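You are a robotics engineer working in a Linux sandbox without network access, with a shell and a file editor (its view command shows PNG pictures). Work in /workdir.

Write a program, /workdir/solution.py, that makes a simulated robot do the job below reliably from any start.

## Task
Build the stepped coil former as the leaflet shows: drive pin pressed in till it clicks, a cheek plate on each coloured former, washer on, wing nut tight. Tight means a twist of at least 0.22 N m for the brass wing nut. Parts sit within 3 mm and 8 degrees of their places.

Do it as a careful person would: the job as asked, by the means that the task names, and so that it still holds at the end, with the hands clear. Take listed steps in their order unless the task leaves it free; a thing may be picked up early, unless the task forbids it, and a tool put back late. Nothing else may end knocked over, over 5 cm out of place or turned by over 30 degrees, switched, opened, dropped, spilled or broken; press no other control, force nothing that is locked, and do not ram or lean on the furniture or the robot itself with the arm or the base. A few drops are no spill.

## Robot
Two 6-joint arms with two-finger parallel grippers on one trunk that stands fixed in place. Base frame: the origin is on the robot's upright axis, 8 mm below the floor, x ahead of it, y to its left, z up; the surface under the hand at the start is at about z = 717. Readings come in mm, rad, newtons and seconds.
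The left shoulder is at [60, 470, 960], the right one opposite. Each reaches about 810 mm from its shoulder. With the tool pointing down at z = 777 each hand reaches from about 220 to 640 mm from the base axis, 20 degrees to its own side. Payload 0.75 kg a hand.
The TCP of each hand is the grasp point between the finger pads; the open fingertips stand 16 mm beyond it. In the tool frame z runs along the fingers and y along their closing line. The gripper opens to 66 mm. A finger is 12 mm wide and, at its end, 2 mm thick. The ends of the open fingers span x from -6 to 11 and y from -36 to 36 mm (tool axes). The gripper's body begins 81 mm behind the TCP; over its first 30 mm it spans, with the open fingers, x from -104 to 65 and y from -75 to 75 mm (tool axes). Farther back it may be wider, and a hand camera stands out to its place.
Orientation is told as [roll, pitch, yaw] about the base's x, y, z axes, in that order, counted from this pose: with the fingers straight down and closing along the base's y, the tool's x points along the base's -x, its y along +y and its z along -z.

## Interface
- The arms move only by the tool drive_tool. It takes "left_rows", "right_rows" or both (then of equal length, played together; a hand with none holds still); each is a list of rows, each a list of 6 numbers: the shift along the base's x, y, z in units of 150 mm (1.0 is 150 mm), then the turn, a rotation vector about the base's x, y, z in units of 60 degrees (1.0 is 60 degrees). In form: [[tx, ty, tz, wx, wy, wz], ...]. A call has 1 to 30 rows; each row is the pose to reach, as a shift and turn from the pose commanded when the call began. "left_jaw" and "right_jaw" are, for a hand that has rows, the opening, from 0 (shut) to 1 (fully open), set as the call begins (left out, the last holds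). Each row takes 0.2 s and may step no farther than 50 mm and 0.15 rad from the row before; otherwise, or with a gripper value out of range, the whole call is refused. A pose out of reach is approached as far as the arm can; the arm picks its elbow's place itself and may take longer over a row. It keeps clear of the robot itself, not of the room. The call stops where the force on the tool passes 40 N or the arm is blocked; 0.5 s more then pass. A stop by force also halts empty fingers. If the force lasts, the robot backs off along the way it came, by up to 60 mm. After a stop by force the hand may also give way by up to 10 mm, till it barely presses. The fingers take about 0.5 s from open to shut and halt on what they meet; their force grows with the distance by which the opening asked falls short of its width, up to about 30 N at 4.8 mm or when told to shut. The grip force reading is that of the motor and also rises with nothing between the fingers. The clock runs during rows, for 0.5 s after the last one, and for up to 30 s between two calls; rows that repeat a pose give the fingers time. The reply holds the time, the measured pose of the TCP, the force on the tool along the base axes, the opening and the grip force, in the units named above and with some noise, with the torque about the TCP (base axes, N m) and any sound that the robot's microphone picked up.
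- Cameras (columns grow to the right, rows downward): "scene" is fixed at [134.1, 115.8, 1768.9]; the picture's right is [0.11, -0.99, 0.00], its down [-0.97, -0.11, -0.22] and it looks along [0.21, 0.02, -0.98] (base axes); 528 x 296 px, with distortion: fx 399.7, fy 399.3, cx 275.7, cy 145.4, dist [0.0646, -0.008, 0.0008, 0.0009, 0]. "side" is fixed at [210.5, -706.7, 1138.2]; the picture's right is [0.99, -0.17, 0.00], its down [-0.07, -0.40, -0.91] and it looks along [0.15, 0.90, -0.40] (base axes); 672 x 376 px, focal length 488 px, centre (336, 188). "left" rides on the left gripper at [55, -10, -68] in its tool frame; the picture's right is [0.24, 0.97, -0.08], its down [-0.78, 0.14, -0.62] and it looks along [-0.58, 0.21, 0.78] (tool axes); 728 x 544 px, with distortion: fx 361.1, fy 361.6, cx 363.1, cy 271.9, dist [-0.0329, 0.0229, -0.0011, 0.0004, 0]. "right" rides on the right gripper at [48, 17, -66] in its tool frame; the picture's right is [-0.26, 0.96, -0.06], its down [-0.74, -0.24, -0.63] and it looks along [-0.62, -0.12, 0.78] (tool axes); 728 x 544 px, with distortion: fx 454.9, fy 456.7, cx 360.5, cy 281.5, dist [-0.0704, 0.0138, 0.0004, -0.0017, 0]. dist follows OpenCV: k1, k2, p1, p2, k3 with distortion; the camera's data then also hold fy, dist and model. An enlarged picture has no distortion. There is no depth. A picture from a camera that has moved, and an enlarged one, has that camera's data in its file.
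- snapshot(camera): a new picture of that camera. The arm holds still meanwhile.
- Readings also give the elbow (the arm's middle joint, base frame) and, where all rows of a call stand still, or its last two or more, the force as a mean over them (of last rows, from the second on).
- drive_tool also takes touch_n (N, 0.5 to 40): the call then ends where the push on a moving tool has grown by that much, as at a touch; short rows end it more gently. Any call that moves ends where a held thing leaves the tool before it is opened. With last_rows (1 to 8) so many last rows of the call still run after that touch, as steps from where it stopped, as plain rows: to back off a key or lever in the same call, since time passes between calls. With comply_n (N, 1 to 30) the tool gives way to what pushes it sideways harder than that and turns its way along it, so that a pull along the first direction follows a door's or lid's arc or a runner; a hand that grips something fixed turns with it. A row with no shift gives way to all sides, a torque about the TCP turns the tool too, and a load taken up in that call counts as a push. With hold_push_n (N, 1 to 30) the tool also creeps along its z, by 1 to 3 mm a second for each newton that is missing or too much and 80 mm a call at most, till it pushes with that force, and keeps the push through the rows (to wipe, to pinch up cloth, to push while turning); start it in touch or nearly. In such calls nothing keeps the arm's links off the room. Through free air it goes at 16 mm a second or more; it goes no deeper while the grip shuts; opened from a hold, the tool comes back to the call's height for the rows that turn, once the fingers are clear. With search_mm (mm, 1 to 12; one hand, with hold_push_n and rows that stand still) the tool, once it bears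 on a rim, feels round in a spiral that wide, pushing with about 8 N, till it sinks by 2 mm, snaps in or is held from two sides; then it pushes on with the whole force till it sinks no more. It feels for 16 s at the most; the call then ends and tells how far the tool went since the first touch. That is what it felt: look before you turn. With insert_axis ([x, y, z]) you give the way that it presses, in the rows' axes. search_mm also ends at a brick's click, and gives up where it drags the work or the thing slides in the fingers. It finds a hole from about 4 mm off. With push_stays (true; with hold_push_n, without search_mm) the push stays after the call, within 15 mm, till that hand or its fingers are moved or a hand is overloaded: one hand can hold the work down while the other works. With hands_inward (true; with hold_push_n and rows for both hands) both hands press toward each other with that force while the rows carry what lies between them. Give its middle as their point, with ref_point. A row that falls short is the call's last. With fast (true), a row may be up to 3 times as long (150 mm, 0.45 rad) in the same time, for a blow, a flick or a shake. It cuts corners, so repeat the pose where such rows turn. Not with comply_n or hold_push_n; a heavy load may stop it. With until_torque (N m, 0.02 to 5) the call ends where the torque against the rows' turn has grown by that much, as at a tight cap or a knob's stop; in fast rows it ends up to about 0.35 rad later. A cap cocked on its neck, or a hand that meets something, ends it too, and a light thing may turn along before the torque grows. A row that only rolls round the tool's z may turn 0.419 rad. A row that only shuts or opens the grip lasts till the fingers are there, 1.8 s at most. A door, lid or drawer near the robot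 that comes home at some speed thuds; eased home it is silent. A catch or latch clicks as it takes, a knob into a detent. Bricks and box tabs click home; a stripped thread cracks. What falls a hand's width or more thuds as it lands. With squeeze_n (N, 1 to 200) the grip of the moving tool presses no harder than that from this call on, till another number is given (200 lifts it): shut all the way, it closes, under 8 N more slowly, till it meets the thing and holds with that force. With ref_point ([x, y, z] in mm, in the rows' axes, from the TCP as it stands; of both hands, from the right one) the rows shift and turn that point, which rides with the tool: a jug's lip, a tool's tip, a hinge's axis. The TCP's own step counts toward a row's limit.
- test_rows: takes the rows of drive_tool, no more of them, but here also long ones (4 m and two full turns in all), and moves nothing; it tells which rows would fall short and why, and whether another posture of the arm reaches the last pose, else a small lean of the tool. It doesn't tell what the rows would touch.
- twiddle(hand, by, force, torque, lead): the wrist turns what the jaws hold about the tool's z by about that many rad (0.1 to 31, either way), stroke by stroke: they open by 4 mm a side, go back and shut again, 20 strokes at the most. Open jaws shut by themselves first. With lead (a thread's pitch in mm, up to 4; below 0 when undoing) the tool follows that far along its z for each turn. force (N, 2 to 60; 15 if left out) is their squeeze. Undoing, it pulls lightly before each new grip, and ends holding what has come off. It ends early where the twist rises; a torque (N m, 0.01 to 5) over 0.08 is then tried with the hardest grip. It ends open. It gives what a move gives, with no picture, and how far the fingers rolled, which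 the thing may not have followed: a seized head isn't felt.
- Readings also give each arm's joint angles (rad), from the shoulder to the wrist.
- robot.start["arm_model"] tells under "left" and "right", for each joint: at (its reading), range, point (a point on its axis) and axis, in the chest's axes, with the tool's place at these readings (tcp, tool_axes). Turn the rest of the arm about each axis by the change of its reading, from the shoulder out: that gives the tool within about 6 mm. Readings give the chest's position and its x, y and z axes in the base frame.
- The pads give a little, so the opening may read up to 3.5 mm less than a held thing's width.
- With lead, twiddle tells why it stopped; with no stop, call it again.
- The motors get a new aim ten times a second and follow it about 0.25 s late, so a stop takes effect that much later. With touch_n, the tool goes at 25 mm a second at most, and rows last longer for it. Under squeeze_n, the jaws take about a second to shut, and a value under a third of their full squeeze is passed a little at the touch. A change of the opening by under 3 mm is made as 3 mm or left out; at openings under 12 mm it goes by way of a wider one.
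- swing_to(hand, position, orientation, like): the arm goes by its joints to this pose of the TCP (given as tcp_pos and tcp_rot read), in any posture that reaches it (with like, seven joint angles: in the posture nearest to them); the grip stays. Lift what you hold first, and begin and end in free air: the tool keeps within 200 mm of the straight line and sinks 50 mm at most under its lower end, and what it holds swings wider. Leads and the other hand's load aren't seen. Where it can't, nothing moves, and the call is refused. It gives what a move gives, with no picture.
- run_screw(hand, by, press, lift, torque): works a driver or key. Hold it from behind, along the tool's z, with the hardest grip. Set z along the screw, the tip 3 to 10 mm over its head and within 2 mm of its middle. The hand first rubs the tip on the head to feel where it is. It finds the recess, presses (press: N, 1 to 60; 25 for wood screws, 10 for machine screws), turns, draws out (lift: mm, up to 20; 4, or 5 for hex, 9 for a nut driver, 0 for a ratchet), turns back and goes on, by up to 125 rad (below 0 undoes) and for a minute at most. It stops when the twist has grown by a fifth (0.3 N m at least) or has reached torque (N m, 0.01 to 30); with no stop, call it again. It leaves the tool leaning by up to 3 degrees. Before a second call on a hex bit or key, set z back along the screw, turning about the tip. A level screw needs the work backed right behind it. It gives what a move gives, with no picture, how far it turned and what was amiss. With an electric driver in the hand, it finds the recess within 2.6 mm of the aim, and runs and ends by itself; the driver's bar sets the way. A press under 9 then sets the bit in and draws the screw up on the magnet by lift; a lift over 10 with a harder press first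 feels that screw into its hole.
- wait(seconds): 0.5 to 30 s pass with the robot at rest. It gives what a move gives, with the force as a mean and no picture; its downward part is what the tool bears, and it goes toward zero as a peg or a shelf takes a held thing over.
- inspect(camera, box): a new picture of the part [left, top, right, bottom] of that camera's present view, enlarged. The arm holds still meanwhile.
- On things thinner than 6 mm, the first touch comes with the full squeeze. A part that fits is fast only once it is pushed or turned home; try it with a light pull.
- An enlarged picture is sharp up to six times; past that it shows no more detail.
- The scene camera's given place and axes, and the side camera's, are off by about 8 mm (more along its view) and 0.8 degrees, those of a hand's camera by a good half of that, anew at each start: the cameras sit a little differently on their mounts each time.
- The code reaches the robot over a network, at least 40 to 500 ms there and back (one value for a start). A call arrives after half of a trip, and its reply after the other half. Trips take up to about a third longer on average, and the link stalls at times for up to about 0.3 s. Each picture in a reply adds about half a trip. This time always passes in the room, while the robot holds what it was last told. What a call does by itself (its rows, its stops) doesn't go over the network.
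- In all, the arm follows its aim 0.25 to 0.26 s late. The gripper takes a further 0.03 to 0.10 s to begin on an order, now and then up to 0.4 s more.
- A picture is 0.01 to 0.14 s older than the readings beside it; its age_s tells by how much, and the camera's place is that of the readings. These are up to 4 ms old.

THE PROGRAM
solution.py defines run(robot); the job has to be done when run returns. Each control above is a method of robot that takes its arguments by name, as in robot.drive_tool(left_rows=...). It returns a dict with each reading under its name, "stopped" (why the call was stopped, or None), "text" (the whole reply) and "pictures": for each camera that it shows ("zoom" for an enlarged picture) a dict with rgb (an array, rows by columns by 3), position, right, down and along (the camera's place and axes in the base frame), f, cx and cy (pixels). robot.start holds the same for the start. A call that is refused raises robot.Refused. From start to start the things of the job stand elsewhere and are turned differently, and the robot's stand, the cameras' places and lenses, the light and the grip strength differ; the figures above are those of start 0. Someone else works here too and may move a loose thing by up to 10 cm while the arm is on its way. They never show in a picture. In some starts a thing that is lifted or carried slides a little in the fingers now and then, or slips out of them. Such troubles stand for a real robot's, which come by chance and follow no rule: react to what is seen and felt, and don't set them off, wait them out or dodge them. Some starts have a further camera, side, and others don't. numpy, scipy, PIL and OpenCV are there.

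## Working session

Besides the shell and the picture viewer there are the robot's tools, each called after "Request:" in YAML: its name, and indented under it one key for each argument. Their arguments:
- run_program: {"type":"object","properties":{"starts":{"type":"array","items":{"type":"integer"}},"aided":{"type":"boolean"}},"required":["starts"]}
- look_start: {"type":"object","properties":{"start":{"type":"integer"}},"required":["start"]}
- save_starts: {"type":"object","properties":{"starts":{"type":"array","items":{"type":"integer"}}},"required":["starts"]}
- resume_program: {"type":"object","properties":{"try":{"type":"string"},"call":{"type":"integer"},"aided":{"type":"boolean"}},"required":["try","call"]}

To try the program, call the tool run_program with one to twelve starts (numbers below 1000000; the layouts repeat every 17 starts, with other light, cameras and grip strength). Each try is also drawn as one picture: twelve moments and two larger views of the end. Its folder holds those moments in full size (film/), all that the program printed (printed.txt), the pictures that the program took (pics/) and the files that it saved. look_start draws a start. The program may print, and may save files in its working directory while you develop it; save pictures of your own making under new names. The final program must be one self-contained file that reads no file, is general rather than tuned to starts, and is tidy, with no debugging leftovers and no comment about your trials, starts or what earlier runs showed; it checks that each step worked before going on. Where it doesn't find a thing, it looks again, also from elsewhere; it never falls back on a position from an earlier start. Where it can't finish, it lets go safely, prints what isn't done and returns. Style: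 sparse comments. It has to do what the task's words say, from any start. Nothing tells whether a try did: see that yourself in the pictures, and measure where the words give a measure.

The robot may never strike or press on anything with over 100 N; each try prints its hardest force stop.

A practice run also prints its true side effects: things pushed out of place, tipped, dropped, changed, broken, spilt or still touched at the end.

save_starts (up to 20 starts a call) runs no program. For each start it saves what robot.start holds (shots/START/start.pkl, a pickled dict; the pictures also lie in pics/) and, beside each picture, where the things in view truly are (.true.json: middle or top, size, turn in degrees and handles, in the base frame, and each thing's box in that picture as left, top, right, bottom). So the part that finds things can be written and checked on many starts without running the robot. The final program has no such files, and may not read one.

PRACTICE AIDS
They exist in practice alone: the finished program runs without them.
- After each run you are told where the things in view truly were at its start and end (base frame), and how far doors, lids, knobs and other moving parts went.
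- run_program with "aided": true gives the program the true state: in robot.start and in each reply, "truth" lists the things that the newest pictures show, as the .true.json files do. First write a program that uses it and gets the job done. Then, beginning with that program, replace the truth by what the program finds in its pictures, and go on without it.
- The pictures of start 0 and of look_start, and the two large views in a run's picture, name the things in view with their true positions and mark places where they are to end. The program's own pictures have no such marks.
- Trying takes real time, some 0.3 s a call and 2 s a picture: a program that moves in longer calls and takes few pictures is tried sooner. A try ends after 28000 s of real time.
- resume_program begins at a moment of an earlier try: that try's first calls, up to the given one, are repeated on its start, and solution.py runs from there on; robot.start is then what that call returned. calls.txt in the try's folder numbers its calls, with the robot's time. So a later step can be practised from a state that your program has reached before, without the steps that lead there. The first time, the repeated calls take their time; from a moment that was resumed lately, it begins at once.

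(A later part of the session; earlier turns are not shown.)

```bash
cd /workdir && ls && wc -l src/* dev/* && cat src/p1.py
```

```text
dev
pics
resume.txt
runs
shots
solution.py
src
start0
v
  212 src/p1.py
  192 src/p2.py
  250 src/p3.py
  172 src/p4.py
  164 src/p5.py
   45 dev/base.py
    8 dev/build.py
    9 dev/e1.py
   19 dev/e2.py
   17 dev/e3.py
   49 dev/head.py
   26 dev/kin0.py
   27 dev/lib.py
   14 dev/mont.py
   14 dev/plot.py
    7 dev/sh.py
    6 dev/showrec.py
   11 dev/t1.py
   37 dev/t2.py
   19 dev/t3.py
   15 dev/t4.py
   12 dev/t5.py
   44 dev/t6.py
   12 dev/t7.py
   39 dev/t8.py
   32 dev/t9.py
   21 dev/u1.py
   48 dev/u2.py
   23 dev/u3.py
   23 dev/u4.py
   21 dev/u5.py
   16 dev/u6.py
    5 dev/u7.py
  136 dev/vis0.py
 1745 total
"""Builds the stepped coil former: drive pin, formers and cheek plates, washer, wing nut.

Lengths are in mm and poses are 4x4 matrices. Things are located by fitting their edges in the
hand cameras' pictures; the same fits calibrate the arms, whose readings are some degrees off.
"""
from collections import namedtuple
from copy import copy
from functools import lru_cache
from itertools import product

import cv2
import numpy as np
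from numpy.linalg import inv, norm
from scipy.spatial.transform import Rotation

PI = np.pi
UP = np.array([0.0, 0.0, 1.0])
DOWNWARD = np.diag([-1.0, 1.0, -1.0, 1.0])
OPEN = 66.0
TIP = 16.1
PAD_X = 3.2

# Nominal length, width, corner radius and height; all things share one measured scale.
SIZES = {
    'white': (88, 46, 19.3, 12), 'blue': (81, 41, 17.2, 12), 'green': (74, 36, 15.1, 12),
    'yellow': (67, 31, 13.0, 12), 'red': (60, 26, 10.9, 12), 'cheek': (100, 56, 16, 4),
    'washer': (30, 30, 15, 3), 'nut': (50, 21, 10, 12), 'pin': (6, 6, 3, 94),
    'block': (26, 26, 3, 22), 'mandrel': (130, 100, 12, 30),
}
FORMERS = ('white', 'blue', 'green', 'yellow', 'red')
PIN_X, PIN_TOP, POST_TOP = 20.0, 80.0, 95.7


# ---------------------------------------------------------------- poses

def unit(v):
    v = np.asarray(v, float)
    return v / (norm(v, axis=-1, keepdims=True) + 1e-12)


def shift(x=0.0, y=0.0, z=0.0):
    T = np.eye(4)
    T[:3, 3] = x, y, z
    return T


def turn(x=0.0, y=0.0, z=0.0):
    T = np.eye(4)
    T[:3, :3] = cv2.Rodrigues(np.array([x, y, z], float))[0]
    return T


def exp6(d):
    return shift(*d[:3]) @ turn(*d[3:])


def log6(T):
    return np.r_[T[:3, 3], Rotation.from_matrix(T[:3, :3]).as_rotvec()]


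def at(T):
    return T[:3, 3].copy()


def carry(T, points):
    return np.asarray(points, float) @ T[:3, :3].T + T[:3, 3]


def gap6(A, B):
    """Shift and turn from pose B to pose A, along the base axes."""
    return np.r_[at(A) - at(B), log6(A @ inv(B))[3:]]


def heading(T):
    return np.arctan2(T[1, 0], T[0, 0])


def lean(T):
    return np.arccos(min(abs(T[2, 2]), 1.0))


def level(T):
    return shift(*at(T)) @ turn(z=heading(T))


def wrap(angle, period=2 * PI):
    return (angle + period / 2) % period - period / 2


def facing_like(T, other):
    return T if abs(wrap(heading(T) - heading(other))) < PI / 2 else T @ turn(z=PI)


# ---------------------------------------------------------------- shapes

# A row of lines: point, tangent, wall, tube radius. A lower edge's wall is the outward normal of
# the side above it times its height. A row of solids: x, length, width, corner, bottom, top.
Shape = namedtuple('Shape', 'lines solids')


def edges(points, tangents, wall=(0, 0, 0), tube=0.0):
    columns = (points, tangents, wall, [tube])
    return np.hstack([np.broadcast_to(c, (len(points), np.shape(c)[-1])) for c in columns])


def line(p, q, n, **more):
    p, q = np.array(p, float), np.array(q, float)
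    return edges(p + np.outer((np.arange(n) + 0.5) / n, q - p), unit(q - p), **more)


def ring(r, z, x=0.0, n=24, wall=0.0):
    a = (np.arange(n) + 0.5) * 2 * PI / n
    out = np.c_[np.cos(a), np.sin(a), 0 * a]
    return edges(r * out + [x, 0, z], np.cross(UP, out), wall * out)


def rod(r, bottom, top, x=0.0, n=12):
    return np.vstack([line((x, 0, bottom), (x, 0, top), n, tube=t) for t in (r, -r)])


def outline(length, width, r, z, wall=0.0):
    corners = []
    for k, (sx, sy) in enumerate([(1, 1), (-1, 1), (-1, -1), (1, -1)]):
        a = (k + np.arange(5) / 4) * PI / 2
        x, y = sx * (length / 2 - r) + r * np.cos(a), sy * (width / 2 - r) + r * np.sin(a)
        corners += list(np.c_[x, y, 0 * a + z])
    return np.vstack([line(p, q, int(np.clip(norm(q - p) / 3.5, 2, 14)), wall=wall * np.cross(unit(q - p), UP))
                      for p, q in zip(corners, corners[1:] + corners[:1])])


def plate(kind, z=0.0):
    length, width, r, height = SIZES[kind]
    if kind == 'washer':
        lines = [ring(r, z, n=48), ring(r, z - height, wall=height), ring(5.5, z, n=32)]
    else:
        lines = [outline(length, width, r, z), outline(length, width, r, z - height, height)[::2],
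                 ring(5.3, z), ring(3.3, z, PIN_X, 16), ring(3.3, z, -PIN_X, 16)]
    return lines, [(0, length, width, r, z - height, z)]


def wing_nut(g=(8.75, 5.15, 10.5, 12, 2, 17, 23, 10, 0, 25, 4, 18, -5)):
    top, bore, foot, height, half, x0, x1, crest, root, x2, z2, x3, z3 = g
    lines = [ring(top, 0, n=40), ring(bore, 0, n=32), ring(foot, -height, n=32, wall=2 * height)]
    for sx, sy in product((1, -1), repeat=2):
        rim = np.array([(top, half, root), (x0, half, crest), (x1, half, crest), (x2, half, z2),
                        (x3, half, z3)]) * [sx, sy, 1]
        lines += [line(rim[0], rim[1], 8), line(rim[1], rim[2], 6), line(rim[3], rim[4], 5, wall=(0, 10 * sy, 0))]
    return lines, [(0, 2 * top, 2 * top, top, -height, 0)]


def mandrel(stack):
    lines = [outline(100, 58, 16, 0), outline(100, 58, 16, -14, 14)[::2], outline(129, 99, 11.6, -15.5)[::2],
             ring(3.93, POST_TOP, n=32)]
    solids = [(0, 100, 58, 16, -14, 0), (0, 10, 10, 5, 0, POST_TOP)]
    z = 0
    for kind in stack[1:]:
        z += SIZES[kind][3]
        more = plate(kind, z)
        lines, solids = lines + more[0], solids + more[1]
    lines.append(rod(5, z + 3, POST_TOP - 2))
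    if stack:
        solids.append((PIN_X, 6, 6, 3, 0, PIN_TOP))
    else:
        lines.append(ring(3.05, 0, x=PIN_X))
    return lines, solids


@lru_cache(maxsize=None)
def shape(kind, scale, stack=()):
    """The edges of a thing, about the middle of its top face (of the mandrel: of its foot's)."""
    if kind == 'mandrel':
        lines, solids = mandrel(stack)
    elif kind == 'nut':
        lines, solids = wing_nut()
    elif kind == 'block':
        lines, solids = [outline(26, 26, 3, 0), ring(3.2, 0)], [(0, 26, 26, 3, -22, 0)]
    elif kind == 'pin':
        lines, solids = [rod(3, -92, -2, n=30), ring(1.9, 0, n=20)], [(0, 6, 6, 3, -94, 0)]
    else:
        lines, solids = plate(kind)
    return Shape(np.vstack(lines) * np.r_[[scale] * 3, [1] * 6, scale], np.array(solids) * scale)


def finger_corners(opening, side, height):
    inner, outer = opening / 2 + 0.094 * height, opening / 2 + 1.68 + 0.435 * height
    back, front = -1.6 - 0.347 * height, 8.44 + 0.202 * height
    return np.array([(x, side * y, TIP - height) for x in (back, front) for y in (inner, outer)])


def fingers(opening):
    lines = []
    for side in (1, -1):
        tip, low, high = (finger_corners(opening, side, h) for h in (0, 22, 30))
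        lines += [line(tip[0], tip[2], 8), line(tip[0], high[0], 16), line(tip[3], low[3], 16)]
    return Shape(np.vstack(lines), [])


def outside(points, length, width, r):
    """Distance of points from a rounded rectangle, negative within it."""
    d = np.abs(points[..., :2]) - [length / 2 - r, width / 2 - r]
    return norm(np.maximum(d, 0), axis=-1) + np.minimum(d.max(-1), 0) - r


def hidden(points, eye, solids):
    out = np.zeros(len(points), bool)
    slope = (eye - points) / np.maximum(eye[2] - points[:, 2:], 1)
    for x, length, width, r, bottom, top in solids:
        under = points[:, 2] < top - 0.5
        rise = np.linspace(np.maximum(bottom - points[under, 2], 0.4), top - points[under, 2], 12)
        ray = points[under] + rise[..., None] * slope[under] - [x, 0, 0]
        out[under] |= outside(ray, length, width, r).min(0) < -0.45
    return out
```

```bash
cd /workdir && cat src/p2.py
```

```text
# ---------------------------------------------------------------- pictures

Fit = namedtuple('Fit', 'pose quality shown info')
FREE = (30, 30, 30, 0.2, 0.2, 0.2)
FLAT = (30, 30, 30, 0.002, 0.002, 0.2)


class Picture:
    """An undistorted picture; cam is the best known pose of its camera."""

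    def __init__(self, data):
        self.rgb = np.ascontiguousarray(data['rgb'], np.float32)
        self.light = cv2.GaussianBlur((self.rgb / 255) ** 2.2, (0, 0), 0.8)
        self.f, self.centre = data['f'], np.array([data['cx'], data['cy']]) - 0.5
        self.cam = shift(*data['position'])
        self.cam[:3, :3] = Rotation.from_matrix(np.c_[data['right'], data['down'], data['along']]).as_matrix()
        self.clear = np.pad(np.ones(np.array(self.rgb.shape[:2]) - 6, np.uint8), 3)
        self.arm = self.q = None

    def pixels(self, points):
        """Where points, given in the camera's frame, are shown."""
        return self.f * points[..., :2] / np.maximum(points[..., 2:], 1.0) + self.centre

    def sample(self, uv, image=None):
        uv = np.clip(uv, -9999, 9999).astype(np.float32)
        return cv2.remap(self.light if image is None else image, uv, None, cv2.INTER_LINEAR,
                         borderMode=cv2.BORDER_REPLICATE)

    def shows(self, uv):
        k = np.clip(np.round(uv), 0, np.array(self.clear.shape[::-1]) - 1).astype(int)
        return self.clear[k[..., 1], k[..., 0]] > 0

    def cover(self, points):
        """Marks what the convex hull of these points, in the camera's frame, hides."""
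        uv = self.pixels(points[points[:, 2] > 8])
        if len(uv) > 2:
            hull = cv2.convexHull(np.round(uv).astype(np.int32))
            cv2.fillConvexPoly(self.clear, hull, 0)
            cv2.polylines(self.clear, [hull], True, 0, int(self.f / 40))


def project(pic, lines, T):
    """Points, pixels and picture normals of edges at the pose T in the camera's frame."""
    points, tangents = carry(T, lines[:, :3]), lines[:, 3:6] @ T[:3, :3].T
    points = points + lines[:, 9:] * unit(np.cross(tangents, points))
    uv = pic.pixels(points)
    along = unit(pic.pixels(points + 0.1 * tangents) - uv)
    return points, uv, np.c_[along[:, 1], -along[:, 0]]


def visible(pic, model, T):
    """The edges that the picture can show, and their share of those that face the camera."""
    points, uv, _ = project(pic, model.lines, T)
    eye, own, walls = at(inv(T)), carry(inv(T), points), model.lines[:, 6:9]
    facing = (np.sum(walls * unit(eye - own), 1) * pic.f > 5 * points[:, 2]) | ~walls.any(1)
    facing &= ~hidden(own, eye, model.solids)
    shown = facing & pic.shows(uv) & (points[:, 2] > 15)
    return model.lines[shown], shown.sum() / max(facing.sum(), 1)


def edge_peaks(pic, uv, normals, reach):
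    """Offsets of the three strongest edges across each point, and how far each is trusted."""
    steps = np.arange(-reach - 2, reach + 2.1)
    along = np.c_[-normals[:, 1], normals[:, 0]][:, None]
    across = uv[:, None] + steps[None, :, None] * normals[:, None]
    strips = [pic.sample(across + k * along) for k in (-3, -1.5, 0, 1.5, 3)]
    profile = np.mean(strips, 0)
    slope = norm(profile[:, 2:] - profile[:, :-2], axis=2) / 2
    slope -= 0.08 * norm(strips[4] + strips[3] - strips[1] - strips[0], axis=2)[:, 1:-1]
    a, b, c = slope[:, :-2], slope[:, 1:-1], slope[:, 2:]
    gain = 116 * (profile[:, 2:-2].mean(2) + 0.004) ** -0.55
    power = np.where((b >= a) & (b > c) & pic.shows(across[:, 2:-2]), b * gain, 0)
    offset = steps[2:-2] + np.clip(0.5 * (a - c) / np.minimum(a - 2 * b + c, -1e-9), -0.5, 0.5)
    best = np.argsort(-power, 1)[:, :3]
    offset, power = np.take_along_axis(offset, best, 1), np.take_along_axis(power, best, 1)
    return offset, np.clip((power - 1.5) / 3, 0, 1) * (0.3 + 0.7 * power / (np.abs(power[:, :1]) + 1e-6))


def fit(pics, model, guess, slack=FREE, reach=4.0):
    """Moves a shape onto the edges within reach; slack tells how far each of its axes may stray."""
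    T, prior = guess.copy(), np.diag(np.array(slack, float) ** -2)
    for span in (reach, reach / 2, reach / 4, 0):
        targets, shown = [], 0
        for pic in pics:
            view = inv(pic.cam)
            lines, share = visible(pic, model, view @ T)
            if len(lines) > 8:
                points, uv, normals = project(pic, lines, view @ T)
                pixels = int(np.clip(span * pic.f / points[:, 2].mean(), 3, 60))
                targets.append((pic, view, lines, uv, normals, pixels, *edge_peaks(pic, uv, normals, pixels)))
                shown = max(shown, share)
        if not targets:
            return Fit(T, 0.0, 0.0, prior)
        for narrow in (2, 3, 4, 6):
            info, pull, hits = np.zeros((6, 6)), np.zeros(6), []
            for pic, view, lines, uv0, normals, pixels, offset, trust in targets:
                C, sigma = view @ T, max(pixels / narrow, 0.7)
                points, uv, _ = project(pic, lines, C)
                miss = offset - np.sum((uv - uv0) * normals, 1)[:, None]
                weight = trust / (1 + (miss / sigma) ** 2) ** 2
                pick = np.arange(len(miss)), np.argmax(weight, 1)
                miss, weight = miss[pick], weight[pick]
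                g = np.c_[normals, -np.sum(normals * points[:, :2], 1) / points[:, 2]] * pic.f / points[:, 2:]
                J = np.c_[g @ C[:3, :3], np.cross(points - at(C), g) @ C[:3, :3]]
                info += J.T @ (J * weight[:, None]) / sigma ** 2
                pull += J.T @ (weight * miss) / sigma ** 2
                hits.append((np.abs(miss) < 1.2) & (weight > 0.01))
            T = T @ exp6(np.linalg.solve(info + prior, pull - prior @ log6(inv(guess) @ T)))
    return Fit(T, np.concatenate(hits).mean(), shown, info)


def edge_maps(pic, xs, ys, z):
    """The picture laid on a level plane, as edge strengths in 12 directions."""
    points = carry(inv(pic.cam), np.stack([*np.meshgrid(xs, ys), np.full((len(ys), len(xs)), z)], -1))
    uv = pic.pixels(points)
    blur = 0.35 * pic.f * (xs[1] - xs[0]) / max(pic.cam[2, 3] - z, 50)
    image = pic.sample(uv, cv2.GaussianBlur(pic.rgb, (0, 0), max(blur, 0.6)))
    valid = cv2.erode((pic.shows(uv) & (points[..., 2] > 20)).astype(np.uint8), np.ones((3, 3)))
    gx, gy = cv2.Sobel(image, -1, 1, 0) / 8, cv2.Sobel(image, -1, 0, 1) / 8
    xx, yy, xy = (gx * gx).sum(2), (gy * gy).sum(2), (gx * gy).sum(2)
    power, maps = valid * (xx + yy) / (xx + yy + 50), []
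    for angle in np.arange(12) * PI / 6:
        match = 0.5 + 0.5 * ((xx - yy) * float(np.cos(angle)) + 2 * xy * float(np.sin(angle))) / (xx + yy + 1e-3)
        spread = cv2.dilate(power * np.square(match * match), np.ones((2, 2)))
        maps.append(cv2.GaussianBlur(spread, (0, 0), 0.7))
    return maps


def scan(pic, models, middle, half, step=2.0, count=3, period=PI):
    """For each shape, the level poses about middle at which its top edges fit the picture best."""
    pad = int(max(norm(m.lines[:, :2], axis=1).max() for m in models) / step) + 3
    n = int(half / step)
    grid = np.arange(-n - pad, n + pad + 1) * step
    xs, ys, size = grid + middle[0], grid + middle[1], 2 * n + 1
    maps, results = {}, []
    for model in models:
        lines = model.lines
        upper = (np.abs(lines[:, 5]) < 0.9) & ~lines[:, 6:9].any(1)
        lines = lines[upper & ~hidden(lines[:, :3], 1e5 * UP, model.solids)][::2]
        heights = 3 * np.round(lines[:, 2] / 3)
        for z in set(heights) - set(maps):
            maps[z] = edge_maps(pic, xs, ys, middle[2] + z)
        turns = max(int(period * norm(lines[:, :2], axis=1).max() / (1.8 * step)), 1)
        best, best_yaw = np.zeros((2, size, size), np.float32)
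        for yaw in np.arange(turns) * period / turns:
            cells = np.round(carry(turn(z=yaw), lines[:, :3])[:, :2] / step + 0.5).astype(int) + pad
            ways = np.round((np.arctan2(lines[:, 4], lines[:, 3]) + yaw) * 12 / PI + 6).astype(int) % 12
            score = np.zeros((size, size), np.float32)
            for (x, y), way, z in zip(cells, ways, heights):
                score += maps[z][way][y:y + size, x:x + size]
            best_yaw[score > best] = yaw
            np.maximum(best, score, out=best)
        found = []
        for _ in range(count):
            y, x = np.unravel_index(np.argmax(best), best.shape)
            if best[y, x] > 0.25 * len(lines):
                found.append(shift(xs[x + pad], ys[y + pad], middle[2]) @ turn(z=best_yaw[y, x]))
            cv2.circle(best, (int(x), int(y)), int(14 / step), 0, -1)
        results.append(found)
    return results


def scan_upright(pics, radius, length, middle, half, count=6):
    """Poses about middle, the height of its top, at which the pictures agree on a standing rod."""
    grid = np.arange(-half, half + 0.1, 1.0)
    xs, ys = np.meshgrid(grid + middle[0], grid + middle[1])
    votes, voters = np.zeros((2, *xs.shape), np.float32)
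    for pic in pics:
        view = inv(pic.cam)
        rows, columns = np.indices(pic.clear.shape)
        upright = unit(pic.f * view[:2, 2] - (np.dstack([columns, rows]) - pic.centre) * view[2, 2])
        across = np.float32(upright[..., ::-1] * [1, -1])
        soft = cv2.GaussianBlur(pic.rgb, (0, 0), 0.9)
        gx, gy = cv2.Sobel(soft, -1, 1, 0) / 8, cv2.Sobel(soft, -1, 0, 1) / 8
        power = np.sum((gx * across[..., :1] + gy * across[..., 1:]) ** 2, 2)
        other = np.sum(gx * gx + gy * gy, 2) - power
        strength = cv2.dilate(power / (power + 12 * other + 12), np.ones((3, 3)))
        for z in middle[2] - np.linspace(0.05, 0.95, 10) * length:
            points = carry(view, np.dstack([xs, ys, np.full_like(xs, z)]))
            uv = pic.pixels(points)
            side = pic.sample(uv, across) * radius * pic.f / np.maximum(points[..., 2:], 20)
            shown = pic.shows(uv) & (points[..., 2] > 20)
            votes += shown * np.sqrt(pic.sample(uv + side, strength) * pic.sample(uv - side, strength))
            voters += shown
    score, found = votes / (voters + 8), []
    for _ in range(count):
        y, x = np.unravel_index(np.argmax(score), score.shape)
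        found.append(shift(xs[y, x], ys[y, x], middle[2]))
        cv2.circle(score, (int(x), int(y)), 10, 0, -1)
    return found
```

```bash
cd /workdir && cat src/p3.py
```

```text
# ---------------------------------------------------------------- arms

class Trouble(Exception):
    """A step did not work."""


JOINTS = [0, 1, 3, 4, 5, 6]
ERROR_SPREAD = np.array([0.04, 0.02, 0.02, 0.04, 0.04, 0.04, 3, 3, 3, 0.01, 0.01, 0.01, 0.5, 0.5, 0.5, 0.01, 0.01, 0.01])
PLAY = np.array([5.3, 13, 6.7, 1.6, 1.7, 4.5]) / 1000
ROW_UNITS = np.repeat([150, PI / 3], 3)


class Arm:
    """One arm. Poses are those of the true fingers; q holds the joint angles as read."""

    def __init__(self, robot, side):
        self.robot, self.side = robot, side
        model, chest = robot.start['arm_model'][side], np.array(robot.start['chest position'])
        self.zero, self.limits = np.array(model['at'])[JOINTS], np.array(model['range'])[JOINTS]
        self.points, self.axes = np.array(model['point'])[JOINTS] + chest, unit(np.array(model['axis'])[JOINTS])
        self.flange = shift(*(model['tcp'] + chest))
        self.flange[:3, :3] = Rotation.from_matrix(np.transpose(model['tool_axes'])).as_matrix()
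        self.shoulder = self.points[1]
        self.out = np.sign(self.shoulder[1])
        self.error = np.zeros(18)
        self.lead, self.moves_here = np.zeros(6), 0
        self.read(robot.start)
        self.given_mount = self.mount = inv(self.forward(self.q)[0]) @ Picture(robot.start['pictures'][side]).cam
        self.frame = [0, 0, *robot.start['pictures'][side]['rgb'].shape[1::-1]]
        self.load = self.held = None

    def read(self, reply):
        T = shift(*reply[self.side + '_tcp_pos'])
        T[:3, :3] = Rotation.from_euler('xyz', reply[self.side + '_tcp_rot']).as_matrix()
        self.q = self.solve(T @ DOWNWARD, np.array(reply[self.side + '_joint angles'])[JOINTS])[0]
        self.width, self.force = reply[self.side + '_width'], np.array(reply[self.side + '_force'])
        return reply

    def forward(self, q):
        """Tool pose and Jacobian of the arm as it is drawn."""
        T, axes, points = np.eye(4), [], []
        for axis, point, angle in zip(self.axes, self.points, q - self.zero):
            axes.append(T[:3, :3] @ axis)
            points.append(carry(T, point))
            joint = turn(*(axis * angle))
            joint[:3, 3] = point - joint[:3, :3] @ point
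            T = T @ joint
        T = T @ self.flange
        return T, np.hstack([np.cross(axes, at(T) - points), axes]).T

    def solve(self, goal, q):
        for _ in range(30):
            T, J = self.forward(q)
            step = np.linalg.lstsq(J, gap6(goal, T), rcond=1e-7)[0]
            size = np.abs(step).max()
            q = q + step * min(1, 0.5 / (size + 1e-12))
            if size < 1e-5:
                return q, True
        return q, False

    def base(self):
        return shift(*self.shoulder) @ exp6(self.error[6:12]) @ shift(*-self.shoulder)

    def pose(self, q=None):
        q = self.q if q is None else q
        return self.base() @ self.forward(q + self.error[:6])[0] @ exp6(self.error[12:])

    def joints(self, goal, near=None):
        """Joint readings that put the fingers at goal, or None where they cannot get there."""
        goal = inv(self.base()) @ goal @ inv(exp6(self.error[12:]))
        wrist = carry(goal @ inv(self.flange), self.points[4]) - self.shoulder
        if not 200 < norm(wrist) < 598:
            return None
        if near is None:
            near = np.array([0, 0.5, 1.3, 0, 1.2, 0])
            reach = at(self.forward(near)[0]) - self.shoulder
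            near[0] = wrap(np.arctan2(wrist[1], wrist[0]) - np.arctan2(reach[1], reach[0])) * self.axes[0, 2]
            T, J = self.forward(near)
            near[5] = wrap(heading(goal) - heading(T)) * np.sign(J[5, 5])
        q, found = self.solve(goal, near + self.error[:6])
        q = q - self.error[:6]
        q[5] = wrap(q[5])
        free = np.all((q > self.limits[:, 0] + 0.05) & (q < self.limits[:, 1] - 0.05))
        return q if found and free and q[4] > 0.15 else None

    def strain(self, goal):
        """How awkward a pose is for the arm; infinite out of reach."""
        q = self.joints(goal)
        if q is None or abs(q[5]) > 2.8:
            return np.inf
        stretch = norm(carry(goal @ inv(self.flange), self.points[4]) - self.shoulder)
        return 0.02 * q[5] ** 2 + max(stretch - 560, 0) ** 2 / 400 + 3 * max(0.6 - q[4], 0) + 0.5 * abs(q[3])

    def sensitivity(self, q, point):
        """How a thing seen at point shifts and turns with each of the arm's errors."""
        T, J = self.pose(q), self.forward(q + self.error[:6])[1]
        J = np.hstack([J, np.eye(6), np.kron(np.eye(2), T[:3, :3])])
        pivots = np.repeat([at(T), self.shoulder, at(T)], 6, 0)
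        J[:3] += np.cross(J[3:].T, point - pivots).T
        return J

    def way(self, goal, step):
        """Joint readings along the straight line to goal, easing in and out."""
        end = self.joints(goal)
        if end is None:
            raise Trouble(f'the {self.side} hand cannot reach {at(goal).round()}')
        start, change = at(self.pose()), end - self.q
        swing = max(norm(self.forward(self.q + k * change)[1][3:] @ change) for k in (0, 0.5, 1))
        n = int(1.6 * max(norm(at(goal) - start) / step, swing / 0.11)) + 1
        path = []
        for part in (1 - np.cos(np.arange(1, n) * PI / n)) / 2:
            q = self.q + part * change
            T = self.pose(q)
            T[:3, 3] = start + part * (at(goal) - start)
            straight = self.joints(T, q)
            path.append(q if straight is None else straight)
        return path + [end]

    def drive(self, path, pressing=False, **options):
        """Follows joint readings; each joint's command leads it by the play of its friction."""
        while path:
            part, path = path[:29], path[29:]
            before, start, rows = self.forward(self.q + self.lead)[0], self.q, []
            for k, q in enumerate(part):
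                lead = PLAY * np.clip((q - (part[k - 2] if k > 1 else start)) / 4e-4, -1, 1)
                rows.append((gap6(self.forward(q + lead)[0], before) / ROW_UNITS).tolist())
            reply = self.send(rows + rows[-1:], **options)
            self.lead = q + lead - self.q
            log('drive', side=self.side, q0=start, aim=q, lead=lead, q=self.q, n=len(rows), reply=reply)  #DEV
            if reply['stopped']:
                self.lead = np.zeros(6)
                break
            if not pressing:
                self.moves_here = 1 if norm(q - start) > 0.15 else min(self.moves_here + 1, 3)
                self.lead += (lead - self.lead) / self.moves_here
        return reply

    def send(self, rows, opening=None, **options):
        options[self.side + '_rows'] = rows
        if opening is not None:
            options[self.side + '_jaw'] = float(np.clip(opening / OPEN, 0, 1))
        return self.read(self.robot.drive_tool(**options))

    def jaws(self, opening, **options):
        return self.send([[0.0] * 6] * 3, opening, **options)

    def move(self, goal, step=33, **options):
        reply = self.drive(self.way(goal, step), **options)
        if reply['stopped'] and not options.get('pressing'):
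            raise Trouble(f"the {self.side} arm was stopped: {reply['stopped']}")
        return reply

    def settle(self, goal, tolerance=0.6, tries=6, point=(0, 0, TIP)):
        """Moves until a point of the hand rests where goal puts it; its height matters less."""
        for _ in range(tries):
            miss = carry(goal, point) - carry(self.pose(), point)
            note('   settle', miss)  #DEV
            if norm(miss * [1, 1, 0.4]) < tolerance:
                break
            self.move(goal, 12)

    def travel(self, goal, height, **options):
        """Goes up to a height, across and down again."""
        here = self.pose()
        if here[2, 3] < height - 8:
            self.move(shift(z=height - here[2, 3]) @ here)
        self.move(shift(z=max(height - goal[2, 3], 0)) @ goal, **options)
        if goal[2, 3] < height - 1:
            self.move(goal)

    def clear_of_robot(self, q):
        """Whether the robot itself is out of the way of these joint readings."""
        before, goal = self.forward(self.q + self.lead)[0], self.forward(q)[0]
        stops = [self.forward(self.q + part * (q - self.q))[0] for part in (0.25, 0.5, 0.75, 1)]
        stops = [shift(z=max(before[2, 3] - T[2, 3], 0) * (1 - k / 4)) @ T for k, T in enumerate(stops)]
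        rows = [(gap6(T, before) / ROW_UNITS).tolist() for T in stops + [goal, shift(-10, 0, -8) @ goal]]
        return 'fall short' not in self.robot.test_rows(**{self.side + '_rows': rows})['text']

    def look(self):
        return self.adopt(self.robot.inspect(camera=self.side, box=self.frame)['pictures']['zoom'])

    def adopt(self, data):
        pic = Picture(data)
        pic.arm, pic.q = self, self.solve(pic.cam @ inv(self.given_mount), self.q)[0]
        pic.cam = self.pose(pic.q) @ self.mount
        return pic

    def cover_fingers(self, pic):
        for side in (1, -1):
            corners = np.vstack([finger_corners(self.width, side, h) for h in range(0, 100, 10)])
            pic.cover(carry(inv(self.mount), corners))

    def find_mount(self, pics):
        """Places the camera against the open fingers, which stand still in the mean picture."""
        mean = copy(pics[0])
        mean.light = np.mean([pic.light for pic in pics], 0)
        mean.cam = self.given_mount
        slack = (10, 10, 10, 0.01, 0.01, 0.01)
        fits = [fit([mean], fingers(self.width), shift(x, y), slack, 7) for x, y in product((-7, 0, 7), repeat=2)]
        best = max(fits, key=lambda f: f.quality)
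        if best.quality < 0.6:
            raise Trouble(f'the {self.side} camera does not show its fingers')
        self.mount = inv(best.pose) @ self.given_mount
        return best


Sighting = namedtuple('Sighting', 'pic mark seen info')


def calibrate(arms, sightings, scale):
    """Finds the arms' errors and the things' scale at which all sightings of each thing agree."""
    def placed(o):
        T = o.seen.copy()
        T[:3, 3] *= scale
        return o.pic.arm.pose(o.pic.q) @ o.pic.arm.mount @ T

    marks = {o.mark: level(placed(o)) for o in sightings}
    first = 18 * len(arms) + 1
    column = {mark: first + 6 * k for k, mark in enumerate(marks)}
    floor = np.diag([0.15] * 3 + [0.0005] * 3) ** 2
    for tolerance in (400, 100, 30, 10, 5, 3, 3, 3):
        stiffness = np.r_[np.tile(ERROR_SPREAD, len(arms)) ** -2, 0.04 ** -2, np.full(6 * len(marks), 1e-6)]
        strain = np.r_[np.concatenate([arm.error for arm in arms]), scale - 0.97, np.zeros(6 * len(marks))]
        for mark, T in marks.items():
            tilt = log6(inv(level(T)) @ T)[3:5]
            k = column[mark] + 3
            strain[k:k + 2], stiffness[k:k + 2] = tilt, 1e6 / (1 + (norm(tilt) * 1e3 / tolerance) ** 2) ** 2
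        H, pull, misses = np.diag(stiffness), -stiffness * strain, []
        for o in sightings:
            arm, T = o.pic.arm, placed(o)
            mark, own = marks[o.mark], np.kron(np.eye(2), T[:3, :3].T)
            J = np.zeros((6, len(pull)))
            k = 18 * arms.index(arm)
            J[:, k:k + 18] = arm.sensitivity(o.pic.q, at(T))
            J[:3, first - 1] = T[:3, :3] @ o.seen[:3, :3].T @ at(o.seen)
            J[:, column[o.mark]:column[o.mark] + 6] = -np.kron(np.eye(2), mark[:3, :3])
            J, miss = own @ J, own @ gap6(T, facing_like(mark, T))
            weight = inv(inv(o.info) + floor)
            misses.append(miss)
            weight = weight / (1 + miss @ weight @ miss / tolerance ** 2)
            H += J.T @ weight @ J
            pull -= J.T @ weight @ miss
        step = np.linalg.solve(H, pull)
        for k, arm in enumerate(arms):
            arm.error = arm.error + step[18 * k:18 * k + 18]
        scale += step[first - 1]
        marks = {mark: T @ exp6(step[column[mark]:column[mark] + 6]) for mark, T in marks.items()}
    return round(scale, 4), marks, np.array(misses)
```

```bash
cd /workdir && cat src/p4.py
```

```text
# ---------------------------------------------------------------- the bench

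LANDMARKS = FORMERS + ('cheek', 'mandrel')
STOCK = {**dict.fromkeys(SIZES, 1), 'cheek': len(FORMERS)}
# Nominal height of each thing's top over the table while it lies ready on its board.
READY = {**dict.fromkeys(FORMERS, 20), 'cheek': 22, 'washer': 21, 'nut': 20, 'block': 30, 'mandrel': 30, 'pin': 102}


class Thing:
    def __init__(self, kind, pose):
        self.kind, self.pose = kind, pose


def apart(A, B):
    return norm(A[:2, 3] - B[:2, 3])


class Bench:
    """Knows where things are, and looks for them."""

    def __init__(self, robot):
        self.robot = robot
        self.arms = [Arm(robot, 'left'), Arm(robot, 'right')]
        self.scale, self.table = 0.97, 712.0
        self.things, self.stack = [], ()

    def shape(self, kind):
        return shape(kind, self.scale, self.stack if kind == 'mandrel' else ())

    def every(self, kind):
        return [thing for thing in self.things if thing.kind == kind]

    def cruise(self, arm):
        """The height at which the hand and its load pass over the post."""
        hang = TIP + (78 if arm.load and arm.load.kind == 'pin' else 8)
        return self.table + (READY['mandrel'] + POST_TOP) * self.scale + hang + 18

    def park(self, arm):
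        place = shift(arm.shoulder[0] + 250, arm.shoulder[1] + 20 * arm.out, self.table + 270) @ DOWNWARD
        if norm(at(place) - at(arm.pose())) > 40:
            arm.travel(place, self.cruise(arm))

    def make_way(self, arm, goal):
        for other in self.arms:
            near = min(apart(other.pose(), T) for T in (goal, arm.pose())) < 380
            if other is not arm and (near or other.pose()[1, 3] * other.out < 150):
                self.park(other)

    def go(self, arm, goal, **options):
        self.make_way(arm, goal)
        arm.travel(goal, self.cruise(arm), **options)

    def look(self, arm):
        pic = arm.look()
        arm.cover_fingers(pic)
        return pic

    def hull(self, kind):
        length, width, r, height = np.array(SIZES[kind]) * self.scale
        return np.vstack([outline(length, width, 0.99 * r, z)[:, :3] for z in (0, -height)])

    def cover_load(self, pic):
        arm = pic.arm
        if arm.load:
            pic.cover(carry(inv(arm.mount) @ arm.held, self.hull(arm.load.kind)))
        return pic

    def viewpoint(self, arm, place, roll, distance=270, sway=0.0):
        """A pose from which the hand's camera looks down on a place, as steeply as the arm allows."""
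        spot = at(arm.mount) + distance * unit([-0.42, -arm.mount[1, 3] / 83, 1])
        yaw = np.arctan2(place[1] - arm.shoulder[1], place[0] - arm.shoulder[0]) + roll
        for tilt, short in product((0.3, 0.1, -0.1, -0.35), (0, 0.12)):
            x, y = place[:2] + short * (arm.shoulder[:2] - place[:2])
            T = shift(x, y, self.table + 20) @ turn(z=yaw) @ turn(sway, tilt) @ DOWNWARD @ shift(*-spot)
            if 200 < T[0, 3] < max(place[0] + 40, 480) and arm.joints(T) is not None:
                return T
        return None

    def middle_of(self, pic):
        ray = pic.cam[:3, :3] @ [0, -0.25 if pic.arm else 0, 1]
        return (at(pic.cam) + ray * (self.table - pic.cam[2, 3]) / ray[2])[:2]

    def landmarks_in(self, pic):
        found, middle = [], self.middle_of(pic)
        for kinds, count, period in ((FORMERS, 2, PI), (['cheek'], 5, PI), (['mandrel'], 1, 2 * PI)):
            models = [self.shape(kind) for kind in kinds]
            top = self.table + READY[kinds[0]] * self.scale
            for kind, model, poses in zip(kinds, models, scan(pic, models, [*middle, top], 220, 2.5, count, period)):
                found += [(kind, fit([pic], model, T, FREE, 6)) for T in poses]
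        kept = []
        for kind, f in sorted(found, key=lambda item: -item[1].quality):
            if f.quality > 0.8 and f.shown > 0.7 and all(apart(f.pose, g.pose) > 20 for _, g in kept):
                kept.append((kind, f))
        return kept

    def sighting(self, pic, thing, f):
        seen = inv(pic.cam) @ f.pose
        seen[:3, 3] /= self.scale
        return Sighting(pic, thing, seen, f.info)

    def adjust(self, pics, sightings):
        self.scale, marks, misses = calibrate(self.arms, sightings, self.scale)
        note('cal', len(sightings), self.scale, np.median(np.abs(misses), 0) * [1, 1, 1, 57, 57, 57])  #DEV
        for thing, T in marks.items():
            thing.pose = T
        self.table = np.median([T[2, 3] - READY[thing.kind] * self.scale for thing, T in marks.items()])
        for pic in pics:
            pic.cam = pic.arm.pose(pic.q) @ pic.arm.mount

    def survey(self):
        """Looks over the bench from many sides, calibrates both arms and lists the things."""
        pics, sightings = [], []
        for arm in self.arms:
            far = 430 if arm.out > 0 else -270
            ys = np.linspace(far, 70, 4)
            views = [(350, ys[0], 0, 290, 0), (350, ys[1], -0.9, 260, 0.2), (380, ys[2], -1.9, 280, -0.1),
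                     (330, ys[1], -2.5, 230, 0), (330, ys[2], -0.6, 230, -0.2), (380, ys[3], 0, 280, 0),
                     (380, ys[2], 0.7, 260, 0.2), (380, ys[0], 1.5, 270, -0.2), (340, ys[1], 2.4, 280, 0.1),
                     (350, ys[3], 1.0, 260, 0)]
            own = []
            for x, y, *how in views:
                T = self.viewpoint(arm, np.array([x, y]), *how)
                if T is not None:
                    self.go(arm, T, opening=OPEN)
                    own.append(arm.look())
            arm.find_mount(own)
            for pic in own:
                arm.cover_fingers(pic)
                pic.cam = arm.pose(pic.q) @ arm.mount
                pics.append(pic)
                found = self.landmarks_in(pic)
                for kind, f in found:
                    known = [thing for thing in self.every(kind) if apart(thing.pose, f.pose) < 35]
                    if not known:
                        self.things.append(Thing(kind, f.pose))
                    sightings.append(self.sighting(pic, (known or self.things)[-1], f))
                if found:
                    self.adjust(pics, sightings)
        sightings = []
        for pic, thing in product(pics, self.things):
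            f = fit([pic], self.shape(thing.kind), thing.pose, FREE, 1.5)
            if f.quality > 0.8 and f.shown > 0.7:
                sightings.append(self.sighting(pic, thing, f))
        if min(sum(o.pic.arm is arm for o in sightings) for arm in self.arms) < 8:
            raise Trouble('too few parts are in view')
        self.adjust(pics, sightings)
        latest, self.things = dict.fromkeys(o.mark for o in sightings[::-1]), []
        for thing in latest:
            if len(self.every(thing.kind)) < STOCK[thing.kind]:
                self.things.append(thing)
        for kind, arm in (('washer', 0), ('block', 1), ('nut', 1), ('pin', 1)):
            T = self.spot(kind, [pic for pic in pics if pic.arm is self.arms[arm]])
            if T is not None:
                self.things.append(Thing(kind, T))
        for pic in pics: show('survey', pic, [(self.shape(t.kind), t.pose) for t in self.things])  #DEV
        note('table', self.table, [(t.kind, at(t.pose).round().tolist()) for t in self.things])  #DEV

    def spot(self, kind, pics):
        """The pose at which the pictures together best show a thing of this kind, or None."""
        model, top = self.shape(kind), self.table + READY[kind] * self.scale
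        if kind == 'pin':
            middle = np.mean([self.middle_of(pic) for pic in pics], 0)
            poses = scan_upright(pics, 3 * self.scale, 94 * self.scale, [*middle, top], 330, 10)
            poses = [T for T in poses if all(apart(T, post.pose) > 40 for post in self.every('mandrel'))]
        else:
            poses = [T for pic in pics for T in scan(pic, [model], [*self.middle_of(pic), top], 200, 1.25, 2)[0]]
        fits = [fit(pics, model, T, (3, 3, 3, 0.002, 0.002, 0.2), 2) for T in poses]
        best = max(fits, key=lambda f: f.quality * (f.shown > 0.7), default=None)
        note('spot', kind, sorted([round(float(f.quality), 2) for f in fits])[::-1])  #DEV
        return best.pose if best and best.quality > 0.55 else None
```

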